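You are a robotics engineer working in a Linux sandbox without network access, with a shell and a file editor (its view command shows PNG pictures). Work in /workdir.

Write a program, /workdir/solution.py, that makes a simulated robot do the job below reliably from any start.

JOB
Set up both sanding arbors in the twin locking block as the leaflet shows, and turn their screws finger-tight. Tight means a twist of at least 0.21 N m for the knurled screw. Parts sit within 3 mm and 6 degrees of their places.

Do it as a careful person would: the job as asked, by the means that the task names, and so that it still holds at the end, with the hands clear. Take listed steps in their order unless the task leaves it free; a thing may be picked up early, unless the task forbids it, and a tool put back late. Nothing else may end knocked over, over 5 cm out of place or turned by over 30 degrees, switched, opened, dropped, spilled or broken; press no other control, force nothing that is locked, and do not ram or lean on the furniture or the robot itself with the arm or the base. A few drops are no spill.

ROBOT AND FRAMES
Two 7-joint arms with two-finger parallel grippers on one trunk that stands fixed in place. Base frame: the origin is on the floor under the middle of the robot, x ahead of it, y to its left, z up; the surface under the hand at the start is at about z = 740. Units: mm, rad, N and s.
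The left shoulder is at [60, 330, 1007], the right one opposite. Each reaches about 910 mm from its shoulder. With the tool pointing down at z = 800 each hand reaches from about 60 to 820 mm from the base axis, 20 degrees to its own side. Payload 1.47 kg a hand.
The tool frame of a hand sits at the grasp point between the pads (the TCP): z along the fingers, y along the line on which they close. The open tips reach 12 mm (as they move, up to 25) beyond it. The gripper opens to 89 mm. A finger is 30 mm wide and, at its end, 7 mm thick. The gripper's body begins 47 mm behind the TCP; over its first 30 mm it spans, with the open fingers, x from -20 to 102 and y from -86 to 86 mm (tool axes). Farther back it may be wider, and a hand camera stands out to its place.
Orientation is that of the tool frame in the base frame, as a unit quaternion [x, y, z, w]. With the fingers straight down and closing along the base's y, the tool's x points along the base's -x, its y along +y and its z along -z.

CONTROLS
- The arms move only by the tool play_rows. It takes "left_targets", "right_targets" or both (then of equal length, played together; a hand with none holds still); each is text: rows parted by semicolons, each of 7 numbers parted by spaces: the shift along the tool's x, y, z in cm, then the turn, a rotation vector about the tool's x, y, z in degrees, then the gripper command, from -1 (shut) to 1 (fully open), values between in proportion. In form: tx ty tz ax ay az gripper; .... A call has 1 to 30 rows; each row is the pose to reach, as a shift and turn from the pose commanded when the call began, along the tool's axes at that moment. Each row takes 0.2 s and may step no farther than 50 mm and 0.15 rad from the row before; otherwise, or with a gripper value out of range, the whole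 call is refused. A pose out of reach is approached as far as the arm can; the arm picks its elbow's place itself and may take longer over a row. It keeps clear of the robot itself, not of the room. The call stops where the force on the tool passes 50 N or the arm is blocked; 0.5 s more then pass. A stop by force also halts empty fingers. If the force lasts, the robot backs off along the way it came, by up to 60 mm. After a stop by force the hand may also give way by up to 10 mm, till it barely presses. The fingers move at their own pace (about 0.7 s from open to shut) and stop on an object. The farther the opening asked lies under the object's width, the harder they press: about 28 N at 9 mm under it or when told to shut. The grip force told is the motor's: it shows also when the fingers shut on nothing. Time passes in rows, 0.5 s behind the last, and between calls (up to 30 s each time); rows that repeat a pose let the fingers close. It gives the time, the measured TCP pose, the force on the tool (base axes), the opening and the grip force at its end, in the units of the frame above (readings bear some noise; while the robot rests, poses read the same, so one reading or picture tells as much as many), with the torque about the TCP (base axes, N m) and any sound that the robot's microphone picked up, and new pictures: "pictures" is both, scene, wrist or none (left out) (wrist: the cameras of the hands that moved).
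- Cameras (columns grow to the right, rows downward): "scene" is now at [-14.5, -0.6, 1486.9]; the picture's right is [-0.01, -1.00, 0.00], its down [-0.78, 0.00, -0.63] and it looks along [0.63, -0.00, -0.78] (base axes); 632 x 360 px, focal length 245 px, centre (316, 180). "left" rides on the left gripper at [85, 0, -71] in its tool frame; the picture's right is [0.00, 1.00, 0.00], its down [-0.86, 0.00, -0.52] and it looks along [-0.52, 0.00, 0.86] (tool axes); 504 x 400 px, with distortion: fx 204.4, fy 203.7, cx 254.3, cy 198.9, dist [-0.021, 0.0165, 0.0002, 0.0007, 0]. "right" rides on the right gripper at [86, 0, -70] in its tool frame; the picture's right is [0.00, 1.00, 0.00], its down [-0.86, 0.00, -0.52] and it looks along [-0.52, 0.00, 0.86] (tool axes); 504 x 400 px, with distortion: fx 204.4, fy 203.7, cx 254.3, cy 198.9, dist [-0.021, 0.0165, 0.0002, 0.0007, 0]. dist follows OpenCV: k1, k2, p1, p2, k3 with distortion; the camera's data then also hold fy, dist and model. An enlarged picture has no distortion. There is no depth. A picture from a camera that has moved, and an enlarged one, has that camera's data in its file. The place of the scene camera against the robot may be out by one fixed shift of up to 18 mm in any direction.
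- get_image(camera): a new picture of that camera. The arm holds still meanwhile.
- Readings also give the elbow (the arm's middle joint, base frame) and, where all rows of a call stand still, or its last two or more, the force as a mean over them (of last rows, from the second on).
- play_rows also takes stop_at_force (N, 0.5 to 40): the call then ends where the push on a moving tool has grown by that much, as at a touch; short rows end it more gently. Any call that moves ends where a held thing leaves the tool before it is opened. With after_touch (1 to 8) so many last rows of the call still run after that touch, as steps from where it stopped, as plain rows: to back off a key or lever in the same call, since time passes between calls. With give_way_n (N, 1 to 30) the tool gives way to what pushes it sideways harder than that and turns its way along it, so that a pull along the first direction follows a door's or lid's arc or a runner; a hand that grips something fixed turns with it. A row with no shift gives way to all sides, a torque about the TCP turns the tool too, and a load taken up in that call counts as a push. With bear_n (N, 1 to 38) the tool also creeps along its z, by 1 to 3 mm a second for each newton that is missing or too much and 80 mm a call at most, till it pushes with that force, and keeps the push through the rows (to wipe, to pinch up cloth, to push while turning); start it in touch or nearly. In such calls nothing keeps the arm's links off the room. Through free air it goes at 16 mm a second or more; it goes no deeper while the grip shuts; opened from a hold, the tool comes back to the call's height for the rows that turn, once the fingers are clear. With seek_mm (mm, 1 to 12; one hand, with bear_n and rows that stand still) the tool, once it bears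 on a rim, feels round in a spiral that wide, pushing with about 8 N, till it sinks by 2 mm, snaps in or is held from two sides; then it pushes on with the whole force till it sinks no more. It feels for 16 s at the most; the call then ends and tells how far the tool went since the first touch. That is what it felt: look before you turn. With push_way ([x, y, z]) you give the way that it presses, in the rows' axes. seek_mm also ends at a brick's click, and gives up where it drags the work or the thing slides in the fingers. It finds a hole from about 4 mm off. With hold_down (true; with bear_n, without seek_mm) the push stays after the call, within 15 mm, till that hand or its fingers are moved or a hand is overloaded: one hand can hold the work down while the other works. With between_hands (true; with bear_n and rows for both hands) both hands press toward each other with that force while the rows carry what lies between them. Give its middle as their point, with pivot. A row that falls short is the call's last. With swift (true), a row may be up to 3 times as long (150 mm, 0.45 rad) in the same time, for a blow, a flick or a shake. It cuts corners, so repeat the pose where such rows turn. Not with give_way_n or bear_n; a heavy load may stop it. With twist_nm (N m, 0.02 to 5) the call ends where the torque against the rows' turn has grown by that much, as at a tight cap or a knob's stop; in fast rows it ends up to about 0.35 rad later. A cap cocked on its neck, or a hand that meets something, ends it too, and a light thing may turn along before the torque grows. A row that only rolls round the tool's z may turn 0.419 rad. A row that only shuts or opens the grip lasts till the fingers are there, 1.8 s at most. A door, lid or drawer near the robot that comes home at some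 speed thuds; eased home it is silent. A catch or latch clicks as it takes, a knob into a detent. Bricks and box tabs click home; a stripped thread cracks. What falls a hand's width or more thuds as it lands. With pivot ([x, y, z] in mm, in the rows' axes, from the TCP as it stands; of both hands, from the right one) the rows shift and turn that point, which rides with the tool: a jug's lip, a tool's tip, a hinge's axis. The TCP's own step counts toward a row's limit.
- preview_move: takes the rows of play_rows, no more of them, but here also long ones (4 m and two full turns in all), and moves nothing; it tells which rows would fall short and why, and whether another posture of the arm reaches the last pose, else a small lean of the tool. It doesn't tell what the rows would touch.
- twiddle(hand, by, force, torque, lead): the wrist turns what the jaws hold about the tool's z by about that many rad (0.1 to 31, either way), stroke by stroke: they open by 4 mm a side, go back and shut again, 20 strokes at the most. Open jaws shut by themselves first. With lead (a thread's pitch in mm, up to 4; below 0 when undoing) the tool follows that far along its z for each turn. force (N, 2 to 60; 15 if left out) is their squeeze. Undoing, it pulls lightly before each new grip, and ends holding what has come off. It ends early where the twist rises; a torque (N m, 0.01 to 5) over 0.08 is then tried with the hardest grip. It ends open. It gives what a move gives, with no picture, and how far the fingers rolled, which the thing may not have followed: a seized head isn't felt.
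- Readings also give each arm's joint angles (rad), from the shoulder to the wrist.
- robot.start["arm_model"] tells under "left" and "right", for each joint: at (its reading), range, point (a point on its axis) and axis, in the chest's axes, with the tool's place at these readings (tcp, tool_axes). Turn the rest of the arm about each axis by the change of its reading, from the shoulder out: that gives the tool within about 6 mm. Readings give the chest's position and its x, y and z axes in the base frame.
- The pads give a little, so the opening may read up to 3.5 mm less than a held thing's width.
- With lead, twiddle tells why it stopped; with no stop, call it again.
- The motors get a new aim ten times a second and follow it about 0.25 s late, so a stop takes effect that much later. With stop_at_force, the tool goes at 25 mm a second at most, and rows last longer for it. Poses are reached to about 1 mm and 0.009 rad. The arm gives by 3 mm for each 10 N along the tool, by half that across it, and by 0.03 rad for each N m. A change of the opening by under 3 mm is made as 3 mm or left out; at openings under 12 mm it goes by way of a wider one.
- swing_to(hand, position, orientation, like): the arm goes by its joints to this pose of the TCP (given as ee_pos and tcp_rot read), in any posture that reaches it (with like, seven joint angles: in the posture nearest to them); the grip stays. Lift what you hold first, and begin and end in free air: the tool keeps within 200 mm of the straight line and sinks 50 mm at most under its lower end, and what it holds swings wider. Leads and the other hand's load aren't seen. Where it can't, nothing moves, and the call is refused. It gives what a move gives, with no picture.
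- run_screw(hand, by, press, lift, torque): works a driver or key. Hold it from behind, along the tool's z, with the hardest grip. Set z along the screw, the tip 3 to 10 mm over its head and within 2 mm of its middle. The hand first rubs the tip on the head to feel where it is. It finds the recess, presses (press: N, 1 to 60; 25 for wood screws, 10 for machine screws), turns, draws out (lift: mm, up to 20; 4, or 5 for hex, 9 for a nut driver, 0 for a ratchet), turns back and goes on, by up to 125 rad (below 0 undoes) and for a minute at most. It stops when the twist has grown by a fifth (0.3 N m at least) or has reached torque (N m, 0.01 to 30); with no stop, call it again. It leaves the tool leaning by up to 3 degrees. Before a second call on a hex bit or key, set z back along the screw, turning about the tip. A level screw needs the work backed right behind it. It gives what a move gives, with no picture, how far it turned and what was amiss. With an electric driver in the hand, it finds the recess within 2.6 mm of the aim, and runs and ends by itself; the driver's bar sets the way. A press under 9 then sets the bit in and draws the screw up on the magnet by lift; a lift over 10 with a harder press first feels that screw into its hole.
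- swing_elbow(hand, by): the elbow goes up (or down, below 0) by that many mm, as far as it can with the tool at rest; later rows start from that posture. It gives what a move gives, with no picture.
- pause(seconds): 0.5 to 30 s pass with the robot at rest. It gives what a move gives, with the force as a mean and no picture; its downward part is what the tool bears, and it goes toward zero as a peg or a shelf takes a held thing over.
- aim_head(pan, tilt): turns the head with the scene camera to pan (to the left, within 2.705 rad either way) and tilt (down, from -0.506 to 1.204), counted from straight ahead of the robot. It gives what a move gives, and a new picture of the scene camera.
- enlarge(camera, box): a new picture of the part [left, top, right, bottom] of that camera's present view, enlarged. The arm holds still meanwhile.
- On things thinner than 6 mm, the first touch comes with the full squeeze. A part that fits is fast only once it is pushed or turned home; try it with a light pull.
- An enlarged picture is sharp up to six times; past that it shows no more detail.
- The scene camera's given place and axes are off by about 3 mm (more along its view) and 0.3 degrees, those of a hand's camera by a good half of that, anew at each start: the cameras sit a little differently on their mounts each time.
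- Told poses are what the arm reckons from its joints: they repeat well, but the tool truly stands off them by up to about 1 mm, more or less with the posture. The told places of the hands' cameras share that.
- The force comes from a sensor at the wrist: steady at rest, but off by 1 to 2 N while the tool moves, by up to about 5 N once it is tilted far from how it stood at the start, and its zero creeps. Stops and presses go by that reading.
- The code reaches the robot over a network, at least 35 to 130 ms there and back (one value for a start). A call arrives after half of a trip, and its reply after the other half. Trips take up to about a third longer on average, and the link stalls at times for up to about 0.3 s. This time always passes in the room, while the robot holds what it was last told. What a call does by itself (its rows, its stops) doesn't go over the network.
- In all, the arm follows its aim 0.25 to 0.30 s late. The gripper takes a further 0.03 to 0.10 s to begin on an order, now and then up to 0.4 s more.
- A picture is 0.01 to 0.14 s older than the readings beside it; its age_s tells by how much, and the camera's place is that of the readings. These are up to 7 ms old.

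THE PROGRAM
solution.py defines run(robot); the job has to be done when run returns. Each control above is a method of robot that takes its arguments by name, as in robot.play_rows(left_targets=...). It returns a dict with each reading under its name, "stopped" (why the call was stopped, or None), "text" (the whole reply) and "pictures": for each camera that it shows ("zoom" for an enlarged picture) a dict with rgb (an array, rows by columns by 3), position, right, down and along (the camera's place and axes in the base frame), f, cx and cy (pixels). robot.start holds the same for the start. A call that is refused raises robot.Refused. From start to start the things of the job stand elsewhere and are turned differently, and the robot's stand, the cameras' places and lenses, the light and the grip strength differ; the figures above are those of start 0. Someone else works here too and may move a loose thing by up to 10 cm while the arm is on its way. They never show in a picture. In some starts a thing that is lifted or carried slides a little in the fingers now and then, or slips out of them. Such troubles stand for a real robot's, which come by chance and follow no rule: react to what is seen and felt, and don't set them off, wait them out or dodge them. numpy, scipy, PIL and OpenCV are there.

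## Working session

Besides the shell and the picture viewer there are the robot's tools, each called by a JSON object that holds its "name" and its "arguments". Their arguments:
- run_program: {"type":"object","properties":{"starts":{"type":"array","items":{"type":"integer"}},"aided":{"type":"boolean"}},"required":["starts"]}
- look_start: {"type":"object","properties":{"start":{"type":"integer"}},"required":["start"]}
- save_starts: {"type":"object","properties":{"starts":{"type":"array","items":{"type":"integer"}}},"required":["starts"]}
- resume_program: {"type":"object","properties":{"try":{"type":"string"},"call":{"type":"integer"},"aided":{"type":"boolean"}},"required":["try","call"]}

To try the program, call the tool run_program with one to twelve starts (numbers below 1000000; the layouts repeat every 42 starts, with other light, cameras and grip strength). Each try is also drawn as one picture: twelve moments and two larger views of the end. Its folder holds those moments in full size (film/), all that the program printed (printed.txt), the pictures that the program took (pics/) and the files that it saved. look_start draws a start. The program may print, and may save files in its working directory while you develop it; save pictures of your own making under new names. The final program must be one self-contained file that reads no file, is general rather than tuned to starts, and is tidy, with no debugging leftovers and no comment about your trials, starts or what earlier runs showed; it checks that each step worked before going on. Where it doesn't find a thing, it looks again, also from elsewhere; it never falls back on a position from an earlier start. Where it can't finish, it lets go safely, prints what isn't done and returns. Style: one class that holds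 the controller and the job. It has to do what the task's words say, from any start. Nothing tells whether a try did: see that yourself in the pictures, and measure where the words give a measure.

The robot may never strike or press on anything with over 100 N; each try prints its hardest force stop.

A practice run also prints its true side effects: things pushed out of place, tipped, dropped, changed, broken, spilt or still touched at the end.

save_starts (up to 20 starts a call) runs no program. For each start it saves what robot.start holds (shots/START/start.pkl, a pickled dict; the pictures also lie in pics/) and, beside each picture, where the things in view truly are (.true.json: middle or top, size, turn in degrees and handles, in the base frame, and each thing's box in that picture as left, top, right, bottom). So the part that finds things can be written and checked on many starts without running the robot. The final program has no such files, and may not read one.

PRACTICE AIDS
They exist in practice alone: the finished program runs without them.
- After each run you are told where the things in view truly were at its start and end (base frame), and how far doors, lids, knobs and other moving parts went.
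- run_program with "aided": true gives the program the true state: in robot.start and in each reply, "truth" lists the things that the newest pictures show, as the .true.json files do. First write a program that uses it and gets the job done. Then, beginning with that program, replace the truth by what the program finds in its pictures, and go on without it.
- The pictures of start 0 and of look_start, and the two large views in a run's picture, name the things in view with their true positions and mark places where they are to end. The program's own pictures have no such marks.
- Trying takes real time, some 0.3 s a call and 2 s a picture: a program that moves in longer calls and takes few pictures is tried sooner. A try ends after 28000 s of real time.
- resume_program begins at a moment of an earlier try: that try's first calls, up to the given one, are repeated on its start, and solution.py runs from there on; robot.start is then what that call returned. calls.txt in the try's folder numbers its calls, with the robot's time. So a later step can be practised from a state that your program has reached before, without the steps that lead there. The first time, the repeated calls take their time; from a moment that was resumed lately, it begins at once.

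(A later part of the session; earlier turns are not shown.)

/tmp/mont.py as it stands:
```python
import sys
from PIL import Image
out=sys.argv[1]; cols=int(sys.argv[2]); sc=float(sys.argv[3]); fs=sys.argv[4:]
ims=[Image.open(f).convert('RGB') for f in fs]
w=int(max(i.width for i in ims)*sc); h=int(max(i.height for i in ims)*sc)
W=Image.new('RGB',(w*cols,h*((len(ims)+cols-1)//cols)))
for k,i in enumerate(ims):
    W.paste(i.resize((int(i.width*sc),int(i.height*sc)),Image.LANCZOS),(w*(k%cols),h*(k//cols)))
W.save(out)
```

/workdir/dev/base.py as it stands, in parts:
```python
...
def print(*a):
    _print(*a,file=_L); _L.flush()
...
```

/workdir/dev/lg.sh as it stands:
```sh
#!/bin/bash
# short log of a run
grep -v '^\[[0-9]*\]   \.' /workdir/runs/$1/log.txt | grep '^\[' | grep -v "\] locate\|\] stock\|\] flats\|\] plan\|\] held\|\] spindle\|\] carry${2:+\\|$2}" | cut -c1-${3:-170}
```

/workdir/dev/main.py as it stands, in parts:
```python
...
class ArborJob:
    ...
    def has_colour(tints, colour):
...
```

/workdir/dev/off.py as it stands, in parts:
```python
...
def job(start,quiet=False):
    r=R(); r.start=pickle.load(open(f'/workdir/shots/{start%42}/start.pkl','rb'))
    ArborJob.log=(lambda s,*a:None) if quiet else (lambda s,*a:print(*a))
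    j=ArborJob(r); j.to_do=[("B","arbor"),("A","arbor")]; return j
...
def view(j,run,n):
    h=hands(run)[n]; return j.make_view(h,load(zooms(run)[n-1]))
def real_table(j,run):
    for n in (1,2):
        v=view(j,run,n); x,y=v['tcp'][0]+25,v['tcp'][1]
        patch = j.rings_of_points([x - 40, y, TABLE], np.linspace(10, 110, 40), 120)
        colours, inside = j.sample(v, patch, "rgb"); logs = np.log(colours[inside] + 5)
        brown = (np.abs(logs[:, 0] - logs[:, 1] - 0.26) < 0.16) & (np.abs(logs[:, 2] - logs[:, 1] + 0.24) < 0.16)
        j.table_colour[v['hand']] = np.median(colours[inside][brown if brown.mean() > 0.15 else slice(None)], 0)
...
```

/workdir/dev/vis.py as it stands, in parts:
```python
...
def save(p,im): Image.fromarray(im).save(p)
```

{"name": "run_program", "arguments": {"starts": [2,5,9,13,16,18], "aided": true}}

```text
start 2: the program ran to its end; ended at 159 s after 93 calls; force stops 0; side effects: none; picture: runs/020_start2/film.png
truly, at the start (base frame, mm): long arbor middle [436.0, 242.0, 835.0], turned -84.0 degrees; black distance ring middle [510.0, -71.0, 747.0], turned 78.0 degrees; guide bearing middle [436.0, 104.0, 746.0], turned 105.0 degrees; silver distance ring middle [494.0, -143.0, 744.0], turned 96.0 degrees; red sanding drum middle [446.0, -325.0, 750.0], turned 118.0 degrees; cup washer middle [520.0, 127.0, 745.0], turned 126.0 degrees; long arbor middle [525.0, 252.0, 835.0], turned -59.0 degrees; silver distance ring middle [418.0, 22.0, 744.0], turned 118.0 degrees; blue sanding drum middle [428.0, -221.0, 750.0], turned 81.0 degrees; silver distance ring middle [419.0, -117.0, 744.0], turned 107.0 degrees; green polishing drum middle [545.0, -281.0, 749.0], turned 84.0 degrees; cup washer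 middle [485.0, 34.0, 745.0], turned 89.0 degrees; knurled screw middle [625.0, -253.0, 764.0], turned 88.0 degrees; knurled screw middle [623.0, -313.0, 764.0], turned 88.0 degrees; arbor stand middle [480.0, 247.0, 780.0], turned -84.0 degrees; screw stand middle [624.0, -283.0, 753.0], turned -92.0 degrees
truly, at the end (base frame, mm): long arbor middle [436.0, 242.0, 835.0], turned -84.0 degrees; black distance ring middle [510.0, -71.0, 747.0], turned 78.0 degrees; guide bearing middle [436.0, 104.0, 746.0], turned 105.0 degrees; silver distance ring middle [494.0, -143.0, 744.0], turned 96.0 degrees; red sanding drum middle [446.0, -325.0, 750.0], turned 118.0 degrees; cup washer middle [520.0, 127.0, 745.0], turned 126.0 degrees; long arbor middle [525.0, 252.0, 835.0], turned -59.0 degrees; silver distance ring middle [418.0, 22.0, 744.0], turned 118.0 degrees; blue sanding drum middle [428.0, -221.0, 750.0], turned 81.0 degrees; silver distance ring middle [419.0, -117.0, 744.0], turned 107.0 degrees; green polishing drum middle [545.0, -281.0, 749.0], turned 84.0 degrees; cup washer middle [485.0, 34.0, 745.0], turned 89.0 degrees; knurled screw middle [571.0, -215.0, 758.0], turned 173.0 degrees; knurled screw middle [509.0, -205.0, 758.0], turned 75.0 degrees; arbor stand middle [480.0, 247.0, 780.0], turned -84.0 degrees; brown mailer left inner wall middle [348.0, -524.0, 741.0], turned to 0.0 degrees (shut 90.0, open 0.0)
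truly, parts that move: left sprung finger turns from 0 (shut) to 16 (open) degrees: -0 at the start, -0 to -0 on the way, -0 at the end; brown mailer left inner wall turns from 90 (shut) to 0 (open) degrees: 0 at the start, 0 to 0 on the way, 0 at the end; brown mailer left lid wing turns from 90 (shut) to 0 (open) degrees: 0 at the start, 0 to 0 on the way, 0 at the end

start 5: the program ran to its end; ended at 165 s after 93 calls; force stops 0; side effects: none; picture: runs/020_start5/film.png
truly, at the start (base frame, mm): long arbor middle [441.0, 265.0, 835.0], turned -77.0 degrees; black distance ring middle [499.0, -58.0, 747.0], turned 68.0 degrees; guide bearing middle [521.0, 169.0, 746.0], turned 106.0 degrees; silver distance ring middle [438.0, -115.0, 744.0], turned 83.0 degrees; red sanding drum middle [433.0, -316.0, 750.0], turned 86.0 degrees; cup washer middle [510.0, 89.0, 745.0], turned 87.0 degrees; long arbor middle [528.0, 285.0, 835.0], turned -52.0 degrees; silver distance ring middle [425.0, 22.0, 744.0], turned 87.0 degrees; blue sanding drum middle [434.0, -190.0, 750.0], turned 91.0 degrees; silver distance ring middle [410.0, -57.0, 744.0], turned 76.0 degrees; green polishing drum middle [522.0, -217.0, 749.0], turned 120.0 degrees; cup washer middle [482.0, 0.0, 745.0], turned 81.0 degrees; knurled screw middle [631.0, -266.0, 764.0], turned 108.0 degrees; knurled screw middle [649.0, -323.0, 764.0], turned 108.0 degrees; arbor stand middle [484.0, 275.0, 780.0], turned -77.0 degrees; screw stand middle [640.0, -295.0, 753.0], turned -72.0 degrees
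truly, at the end (base frame, mm): long arbor middle [441.0, 265.0, 835.0], turned -77.0 degrees; black distance ring middle [499.0, -58.0, 747.0], turned 68.0 degrees; guide bearing middle [521.0, 169.0, 746.0], turned 106.0 degrees; silver distance ring middle [438.0, -115.0, 744.0], turned 83.0 degrees; red sanding drum middle [433.0, -316.0, 750.0], turned 86.0 degrees; cup washer middle [510.0, 89.0, 745.0], turned 87.0 degrees; long arbor middle [528.0, 285.0, 835.0], turned -52.0 degrees; silver distance ring middle [425.0, 22.0, 744.0], turned 87.0 degrees; blue sanding drum middle [434.0, -190.0, 750.0], turned 91.0 degrees; silver distance ring middle [410.0, -57.0, 744.0], turned 76.0 degrees; green polishing drum middle [522.0, -217.0, 749.0], turned 120.0 degrees; cup washer middle [482.0, 0.0, 745.0], turned 81.0 degrees; knurled screw middle [538.0, -341.0, 758.0], turned -53.0 degrees; knurled screw middle [550.0, -292.0, 750.0], turned 18.0 degrees; arbor stand middle [484.0, 275.0, 780.0], turned -77.0 degrees; brown mailer left inner wall middle [348.0, -524.0, 741.0], turned to 0.0 degrees (shut 90.0, open 0.0)
truly, parts that move: left sprung finger turns from 0 (shut) to 16 (open) degrees: -0 at the start, -0 to -0 on the way, -0 at the end; brown mailer left inner wall turns from 90 (shut) to 0 (open) degrees: 0 at the start, 0 to 0 on the way, 0 at the end; brown mailer left wall top turns from 90 (shut) to 0 (open) degrees: 0 at the start, 0 to 0 on the way, 0 at the end; brown mailer left lid wing turns from 90 (shut) to 0 (open) degrees: 0 at the start, 0 to 0 on the way, 0 at the end

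start 9: the program ran to its end; ended at 177 s after 94 calls; force stops 0; side effects: none; picture: runs/020_start9/film.png
truly, at the start (base frame, mm): long arbor middle [501.0, 274.0, 835.0], turned -104.0 degrees; black distance ring middle [489.0, -82.0, 747.0], turned 102.0 degrees; guide bearing middle [447.0, 148.0, 746.0], turned 105.0 degrees; silver distance ring middle [571.0, -198.0, 744.0], turned 95.0 degrees; red sanding drum middle [420.0, -300.0, 750.0], turned 82.0 degrees; cup washer middle [518.0, 110.0, 745.0], turned 87.0 degrees; long arbor middle [588.0, 252.0, 835.0], turned -79.0 degrees; silver distance ring middle [450.0, 48.0, 744.0], turned 95.0 degrees; blue sanding drum middle [443.0, -210.0, 750.0], turned 77.0 degrees; silver distance ring middle [404.0, -63.0, 744.0], turned 93.0 degrees; green polishing drum middle [540.0, -318.0, 749.0], turned 106.0 degrees; cup washer middle [485.0, -17.0, 745.0], turned 76.0 degrees; knurled screw middle [702.0, -276.0, 764.0], turned 84.0 degrees; knurled screw middle [696.0, -336.0, 764.0], turned 84.0 degrees; arbor stand middle [544.0, 263.0, 780.0], turned -104.0 degrees; scrap tray middle [518.0, 473.0, 755.0], turned -90.0 degrees
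truly, at the end (base frame, mm): long arbor middle [501.0, 274.0, 835.0], turned -104.0 degrees; black distance ring middle [489.0, -82.0, 747.0], turned 102.0 degrees; guide bearing middle [447.0, 148.0, 746.0], turned 105.0 degrees; silver distance ring middle [571.0, -198.0, 744.0], turned 95.0 degrees; red sanding drum middle [420.0, -300.0, 750.0], turned 82.0 degrees; cup washer middle [518.0, 110.0, 745.0], turned 87.0 degrees; long arbor middle [588.0, 252.0, 835.0], turned -79.0 degrees; silver distance ring middle [450.0, 48.0, 744.0], turned 95.0 degrees; blue sanding drum middle [443.0, -210.0, 750.0], turned 77.0 degrees; silver distance ring middle [404.0, -63.0, 744.0], turned 93.0 degrees; green polishing drum middle [540.0, -318.0, 749.0], turned 106.0 degrees; cup washer middle [485.0, -17.0, 745.0], turned 76.0 degrees; knurled screw middle [619.0, -351.0, 750.0], turned -109.0 degrees; knurled screw middle [612.0, -266.0, 758.0], turned -23.0 degrees; arbor stand middle [544.0, 263.0, 780.0], turned -104.0 degrees; brown mailer left inner wall middle [348.0, -524.0, 741.0], turned to 0.0 degrees (shut 90.0, open 0.0)
truly, parts that move: left sprung finger turns from 0 (shut) to 16 (open) degrees: -0 at the start, -0 to -0 on the way, -0 at the end; brown mailer left inner wall turns from 90 (shut) to 0 (open) degrees: 0 at the start, 0 to 0 on the way, 0 at the end; brown mailer left wall top turns from 90 (shut) to 0 (open) degrees: 0 at the start, 0 to 0 on the way, 0 at the end; brown mailer left lid wing turns from 90 (shut) to 0 (open) degrees: 0 at the start, 0 to 0 on the way, 0 at the end

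start 13: the program ran to its end; ended at 118 s after 63 calls; force stops 0; side effects: none; picture: runs/020_start13/film.png
truly, at the start (base frame, mm): long arbor middle [513.0, 280.0, 835.0], turned -69.0 degrees; black distance ring middle [514.0, -40.0, 747.0], turned 101.0 degrees; guide bearing middle [442.0, 106.0, 746.0], turned 66.0 degrees; silver distance ring middle [507.0, -112.0, 744.0], turned 71.0 degrees; red sanding drum middle [449.0, -290.0, 750.0], turned 75.0 degrees; cup washer middle [608.0, 152.0, 745.0], turned 101.0 degrees; long arbor middle [597.0, 312.0, 835.0], turned -44.0 degrees; silver distance ring middle [425.0, 33.0, 744.0], turned 99.0 degrees; blue sanding drum middle [422.0, -181.0, 750.0], turned 84.0 degrees; silver distance ring middle [442.0, -87.0, 744.0], turned 85.0 degrees; green polishing drum middle [612.0, -211.0, 749.0], turned 95.0 degrees; cup washer middle [490.0, 39.0, 745.0], turned 84.0 degrees; knurled screw middle [610.0, -284.0, 764.0], turned 92.0 degrees; knurled screw middle [613.0, -343.0, 764.0], turned 92.0 degrees; arbor stand middle [555.0, 296.0, 780.0], turned -69.0 degrees; screw stand middle [611.0, -314.0, 753.0], turned -88.0 degrees
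truly, at the end (base frame, mm): 
truly, parts that move: left sprung finger turns from 0 (shut) to 16 (open) degrees: -0 at the start, -0 to -0 on the way, -0 at the end; brown mailer left inner wall turns from 90 (shut) to 0 (open) degrees: 0 at the start, 0 to 0 on the way, 0 at the end; brown mailer left wall top turns from 90 (shut) to 0 (open) degrees: 0 at the start, 0 to 0 on the way, 0 at the end

start 16: the program ran to its end; ended at 169 s after 93 calls; force stops 0; side effects: none; picture: runs/020_start16/film.png
truly, at the start (base frame, mm): long arbor middle [486.0, 271.0, 835.0], turned -107.0 degrees; black distance ring middle [503.0, -70.0, 747.0], turned 94.0 degrees; guide bearing middle [424.0, 131.0, 746.0], turned 67.0 degrees; silver distance ring middle [455.0, -131.0, 744.0], turned 91.0 degrees; red sanding drum middle [429.0, -315.0, 750.0], turned 73.0 degrees; cup washer middle [568.0, 155.0, 745.0], turned 84.0 degrees; long arbor middle [572.0, 246.0, 835.0], turned -82.0 degrees; silver distance ring middle [495.0, 123.0, 744.0], turned 97.0 degrees; blue sanding drum middle [433.0, -222.0, 750.0], turned 120.0 degrees; silver distance ring middle [413.0, 13.0, 744.0], turned 68.0 degrees; green polishing drum middle [517.0, -239.0, 749.0], turned 95.0 degrees; cup washer middle [505.0, -5.0, 745.0], turned 91.0 degrees; knurled screw middle [621.0, -283.0, 764.0], turned 125.0 degrees; knurled screw middle [656.0, -332.0, 764.0], turned 125.0 degrees; screw stand middle [638.0, -308.0, 753.0], turned -55.0 degrees; arbor stand middle [529.0, 258.0, 780.0], turned -107.0 degrees
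truly, at the end (base frame, mm): long arbor middle [486.0, 271.0, 835.0], turned -107.0 degrees; black distance ring middle [503.0, -70.0, 747.0], turned 94.0 degrees; guide bearing middle [424.0, 131.0, 746.0], turned 67.0 degrees; silver distance ring middle [455.0, -131.0, 744.0], turned 91.0 degrees; red sanding drum middle [429.0, -315.0, 750.0], turned 73.0 degrees; cup washer middle [568.0, 155.0, 745.0], turned 84.0 degrees; long arbor middle [572.0, 246.0, 835.0], turned -82.0 degrees; silver distance ring middle [495.0, 123.0, 744.0], turned 97.0 degrees; blue sanding drum middle [433.0, -222.0, 750.0], turned 120.0 degrees; silver distance ring middle [413.0, 13.0, 744.0], turned 68.0 degrees; green polishing drum middle [515.0, -240.0, 749.0], turned 95.0 degrees; cup washer middle [505.0, -5.0, 745.0], turned 91.0 degrees; knurled screw middle [540.0, -353.0, 750.0], turned 14.0 degrees; knurled screw middle [556.0, -234.0, 758.0], turned -101.0 degrees; arbor stand middle [529.0, 258.0, 780.0], turned -107.0 degrees; brown mailer left inner wall middle [348.0, -524.0, 741.0], turned to 0.0 degrees (shut 90.0, open 0.0)
truly, parts that move: left sprung finger turns from 0 (shut) to 16 (open) degrees: -0 at the start, -0 to -0 on the way, -0 at the end; brown mailer left inner wall turns from 90 (shut) to 0 (open) degrees: 0 at the start, 0 to 0 on the way, 0 at the end; brown mailer left wall top turns from 90 (shut) to 0 (open) degrees: 0 at the start, 0 to 0 on the way, 0 at the end; brown mailer left lid wing turns from 90 (shut) to 0 (open) degrees: 0 at the start, 0 to 0 on the way, 0 at the end

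start 18: the program ran to its end; ended at 158 s after 91 calls; force stops 0; side effects: none; picture: runs/020_start18/film.png
truly, at the start (base frame, mm): long arbor middle [498.0, 213.0, 835.0], turned -81.0 degrees; black distance ring middle [569.0, -138.0, 747.0], turned 88.0 degrees; guide bearing middle [495.0, 86.0, 746.0], turned 112.0 degrees; silver distance ring middle [499.0, -167.0, 744.0], turned 103.0 degrees; red sanding drum middle [524.0, -389.0, 750.0], turned 90.0 degrees; cup washer middle [605.0, 106.0, 745.0], turned 89.0 degrees; long arbor middle [587.0, 228.0, 835.0], turned -56.0 degrees; silver distance ring middle [467.0, -10.0, 744.0], turned 117.0 degrees; blue sanding drum middle [482.0, -245.0, 750.0], turned 103.0 degrees; silver distance ring middle [558.0, 5.0, 744.0], turned 76.0 degrees; green polishing drum middle [588.0, -263.0, 749.0], turned 99.0 degrees; cup washer middle [553.0, -67.0, 745.0], turned 124.0 degrees; knurled screw middle [711.0, -278.0, 764.0], turned 94.0 degrees; knurled screw middle [715.0, -338.0, 764.0], turned 94.0 degrees; arbor stand middle [542.0, 221.0, 780.0], turned -81.0 degrees; scrap tray middle [568.0, 423.0, 755.0], turned -90.0 degrees
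truly, at the end (base frame, mm): long arbor middle [498.0, 213.0, 835.0], turned -81.0 degrees; black distance ring middle [569.0, -138.0, 747.0], turned 88.0 degrees; guide bearing middle [495.0, 86.0, 746.0], turned 112.0 degrees; silver distance ring middle [499.0, -167.0, 744.0], turned 103.0 degrees; red sanding drum middle [524.0, -389.0, 750.0], turned 90.0 degrees; cup washer middle [605.0, 106.0, 745.0], turned 89.0 degrees; long arbor middle [587.0, 228.0, 835.0], turned -56.0 degrees; silver distance ring middle [467.0, -10.0, 744.0], turned 117.0 degrees; blue sanding drum middle [482.0, -245.0, 750.0], turned 103.0 degrees; silver distance ring middle [558.0, 5.0, 744.0], turned 76.0 degrees; green polishing drum middle [588.0, -263.0, 749.0], turned 99.0 degrees; cup washer middle [553.0, -67.0, 745.0], turned 124.0 degrees; knurled screw middle [475.0, -327.0, 750.0], turned -66.0 degrees; knurled screw middle [631.0, -340.0, 758.0], turned 23.0 degrees; arbor stand middle [542.0, 221.0, 780.0], turned -81.0 degrees; brown mailer left inner wall middle [398.0, -574.0, 741.0], turned to 0.0 degrees (shut 90.0, open 0.0)
truly, parts that move: left sprung finger turns from 0 (shut) to 16 (open) degrees: -0 at the start, -0 to -0 on the way, -0 at the end; right sprung finger turns from 0 (shut) to 16 (open) degrees: -0 at the start, -0 to -0 on the way, -0 at the end; brown mailer left inner wall turns from 90 (shut) to 0 (open) degrees: 0 at the start, 0 to 0 on the way, 0 at the end
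```

```bash
cd /workdir; for s in 2 5 9 13 16 18; do echo == $s; grep "TRUTH\|ERR\|CLOSE\|SURVEYED\|SOUND" runs/020_start$s/log.txt | cut -c1-420; done; dev/lg.sh 020_start13 | tail -20
```

```text
== 2
[57] SOUND heard: thud
[68] TRUTH 8 [{"name": "knurled screw", "centre": [571.0, -215.0, 758.0], "size": [28.0, 28.0, 37.0], "yaw": 173.0, "tilt": 180, "foot_top_z": [740.0, 777.0]}, {"name": "knurled screw", "centre": [623.0, -313.0, 764.0], "size": [28.0, 28.0, 37.0], "yaw": 88.0, "tilt": 0, "foot_top_z": [746.0, 783.0]}]
[100] TRUTH 12 [{"name": "knurled screw", "centre": [571.0, -215.0, 758.0], "size": [28.0, 28.0, 37.0], "yaw": 173.0, "tilt": 180, "foot_top_z": [740.0, 777.0]}, {"name": "knurled screw", "centre": [509.0, -205.0, 758.0], "size": [28.0, 28.0, 37.0], "yaw": 75.0, "tilt": 0, "foot_top_z": [740.0, 777.0]}]
[105] SURVEYED 14
[127] CLOSE 17 [ 571. -215.  758.]
[151] CLOSE 20 [ 509. -205.  758.]
== 5
[72] TRUTH 8 [{"name": "knurled screw", "centre": [538.0, -341.0, 758.0], "size": [28.0, 28.0, 37.0], "yaw": -53.0, "tilt": 0, "foot_top_z": [740.0, 777.0]}, {"name": "knurled screw", "centre": [649.0, -323.0, 764.0], "size": [28.0, 28.0, 37.0], "yaw": 107.0, "tilt": 0, "foot_top_z": [746.0, 783.0]}]
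[107] TRUTH 12 [{"name": "knurled screw", "centre": [538.0, -341.0, 758.0], "size": [28.0, 28.0, 37.0], "yaw": -53.0, "tilt": 0, "foot_top_z": [740.0, 777.0]}, {"name": "knurled screw", "centre": [550.0, -292.0, 750.0], "size": [28.0, 28.0, 37.0], "yaw": 18.0, "tilt": 67, "foot_top_z": [726.0, 775.0]}]
[111] SURVEYED 14
[134] CLOSE 17 [ 538. -341.  758.]
[157] CLOSE 20 [ 550. -292.  750.]
== 9
[72] TRUTH 8 [{"name": "knurled screw", "centre": [702.0, -276.0, 764.0], "size": [28.0, 28.0, 37.0], "yaw": 84.0, "tilt": 0, "foot_top_z": [746.0, 783.0]}, {"name": "knurled screw", "centre": [612.0, -266.0, 758.0], "size": [28.0, 28.0, 37.0], "yaw": -23.0, "tilt": 0, "foot_top_z": [740.0, 777.0]}]
[115] TRUTH 12 [{"name": "knurled screw", "centre": [619.0, -351.0, 750.0], "size": [28.0, 28.0, 37.0], "yaw": -109.0, "tilt": 67, "foot_top_z": [727.0, 774.0]}, {"name": "knurled screw", "centre": [612.0, -266.0, 758.0], "size": [28.0, 28.0, 37.0], "yaw": -23.0, "tilt": 0, "foot_top_z": [740.0, 777.0]}]
[120] SURVEYED 14
[145] CLOSE 17 [ 619. -351.  750.]
[168] CLOSE 20 [ 612. -266.  758.]
== 13
[72] TRUTH 8 []
[106] TRUTH 12 []
[111] SURVEYED 14
== 16
[59] SOUND heard: thud
[69] TRUTH 8 [{"name": "knurled screw", "centre": [540.0, -353.0, 750.0], "size": [28.0, 28.0, 37.0], "yaw": 14.0, "tilt": 67, "foot_top_z": [725.0, 776.0]}, {"name": "knurled screw", "centre": [655.0, -332.0, 764.0], "size": [28.0, 28.0, 37.0], "yaw": 125.0, "tilt": 0, "foot_top_z": [746.0, 783.0]}]
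[108] TRUTH 12 [{"name": "knurled screw", "centre": [540.0, -353.0, 750.0], "size": [28.0, 28.0, 37.0], "yaw": 14.0, "tilt": 67, "foot_top_z": [725.0, 776.0]}, {"name": "knurled screw", "centre": [556.0, -234.0, 758.0], "size": [28.0, 28.0, 37.0], "yaw": -101.0, "tilt": 180, "foot_top_z": [740.0, 777.0]}]
[112] SURVEYED 14
[136] CLOSE 17 [ 540. -353.  750.]
[161] CLOSE 20 [ 556. -234.  758.]
== 18
[61] TRUTH 8 [{"name": "knurled screw", "centre": [710.0, -278.0, 764.0], "size": [28.0, 28.0, 37.0], "yaw": 93.0, "tilt": 0, "foot_top_z": [746.0, 783.0]}, {"name": "knurled screw", "centre": [631.0, -340.0, 758.0], "size": [28.0, 28.0, 37.0], "yaw": 23.0, "tilt": 0, "foot_top_z": [740.0, 777.0]}]
[100] TRUTH 12 [{"name": "knurled screw", "centre": [475.0, -327.0, 750.0], "size": [28.0, 28.0, 37.0], "yaw": -66.0, "tilt": 67, "foot_top_z": [726.0, 775.0]}, {"name": "knurled screw", "centre": [631.0, -340.0, 758.0], "size": [28.0, 28.0, 37.0], "yaw": 23.0, "tilt": 0, "foot_top_z": [740.0, 777.0]}]
[103] SURVEYED 14
[126] CLOSE 17 [ 475. -327.  750.]
[150] CLOSE 20 [ 631. -340.  758.]
[4] UNTANGLE left [0.583, -0.721, -0.543, 2.224, -0.349, 1.564, -2.405] [0.019, -0.592, -0.176, 2.239, -0.101, 1.485, -2.684]
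[8] UNTANGLE right [0.747, -0.798, -0.628, 2.218, -0.435, 1.609, -2.306] [0.152, -0.613, -0.271, 2.243, -0.154, 1.492, -2.623]
[53] grasp 28 26.9 27.9
[72] TRUTH 8 []
[88] grasp 28 27.7 27.7
[106] TRUTH 12 []
[111] SURVEYED 14
```

```bash
cd /workdir; ls /workdir/runs/020_start2/pics/*zoom.png | sort -V > /tmp/a.txt; ls /workdir/runs/020_start5/pics/*zoom.png | sort -V > /tmp/b.txt;ls /workdir/runs/020_start16/pics/*zoom.png | sort -V > /tmp/c.txt; python3 /tmp/mont.py /tmp/m.png 4 0.55 $(sed -n '12p;15,17p' /tmp/a.txt) $(sed -n '12p;18,20p' /tmp/b.txt) $(sed -n '12p;15,17p' /tmp/c.txt)
```

```text
(no output)
```

View /tmp/m.png

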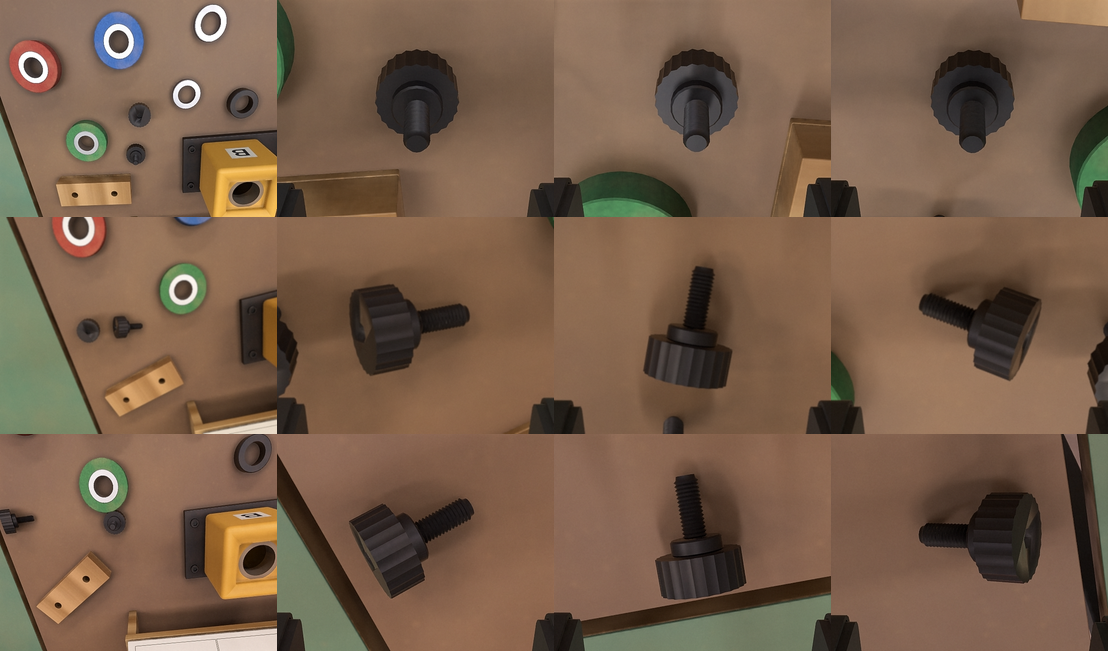

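View /workdir/runs/020_start13/film.png

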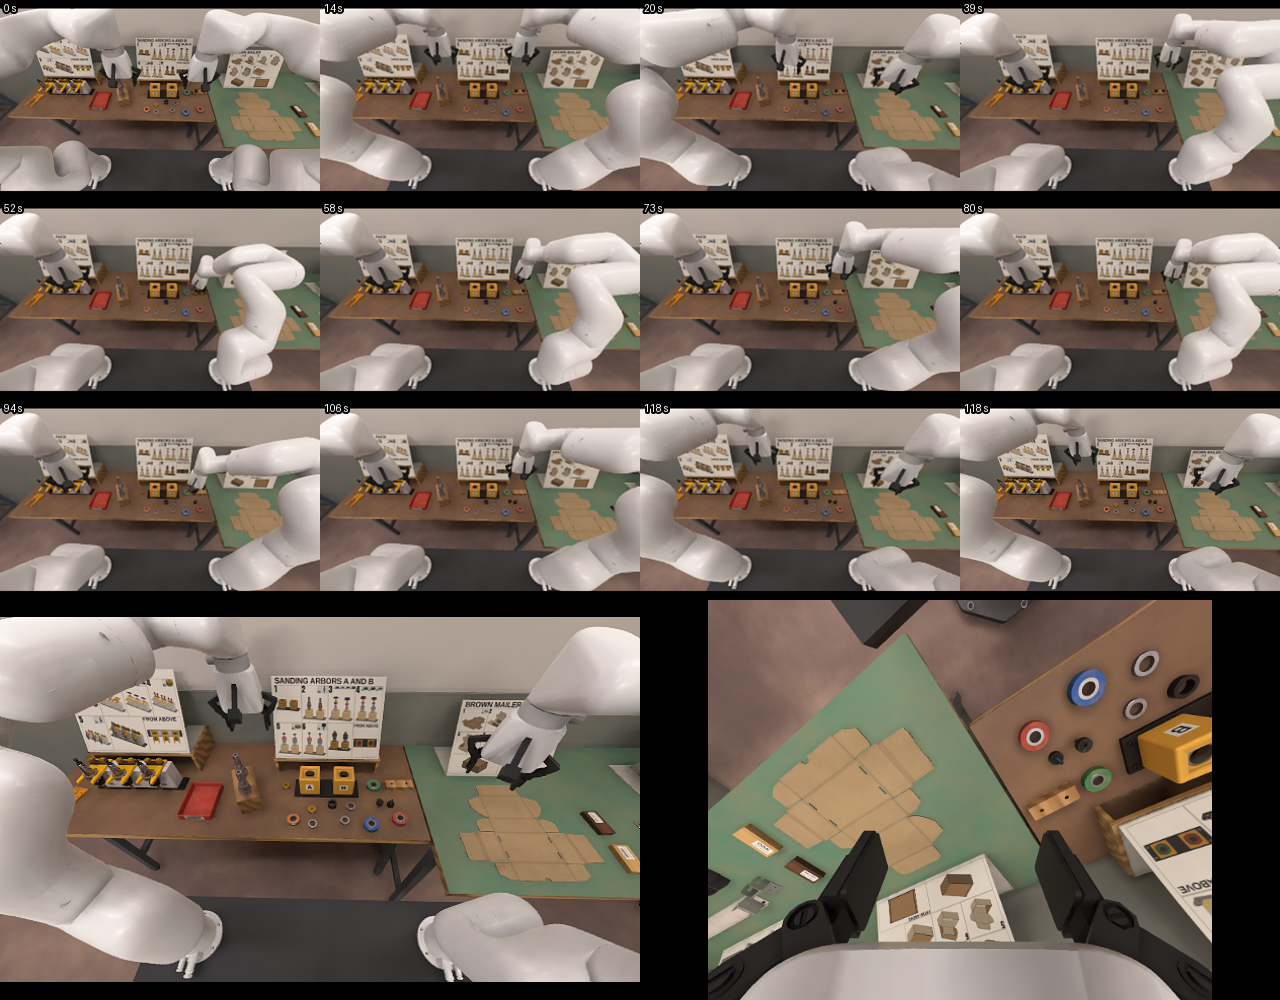

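```bash
cd /workdir; cat > /tmp/t1.py <<'E'
import sys; sys.path.insert(0,'/workdir/dev')
from off import *
ims=[]
for s,ns in ((2,(12,14,15,18)),(5,(12,14,15,18)),(16,(12,14,15,18)),(18,(12,14,15,18))):
    run=f'020_start{s}'; j=job(s,True); real_table(j,run)
    for n in ns:
        v=view(j,run,n)
        logs=np.log((cv2.GaussianBlur(v['rgb'],(0,0),1)+5)/(j.table_colour[v['hand']]+5))
        t=np.stack([logs.mean(-1),logs[...,0]-logs[...,1]+.19,logs[...,2]-logs[...,1]-.2],-1)
        b=j.has_colour(t,'black')
        im=v['rgb'].copy(); im[b]=im[b]*.5+[0,128,128]
        ims.append(cv2.resize(im.astype(np.uint8),(378,300),interpolation=cv2.INTER_AREA))
    print(j.table_colour, v['rgb'].shape)
save('/tmp/m.png',np.vstack([np.hstack(ims[i:i+4]) for i in range(0,16,4)]))
E
python3 /tmp/t1.py
```

```text
{'left': array([129.26, 103.63,  85.25], dtype=float32), 'right': array([143.56, 114.89,  94.  ], dtype=float32)} (396, 504, 3)
{'left': array([123.38,  91.72,  70.06], dtype=float32), 'right': array([129.56,  97.09,  73.66], dtype=float32)} (396, 504, 3)
{'left': array([142.55, 105.33,  83.56], dtype=float32), 'right': array([151.62, 112.56,  89.44], dtype=float32)} (396, 504, 3)
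{'left': array([132.73, 100.91,  80.5 ], dtype=float32), 'right': array([136.63, 104.1 ,  84.07], dtype=float32)} (396, 504, 3)
```

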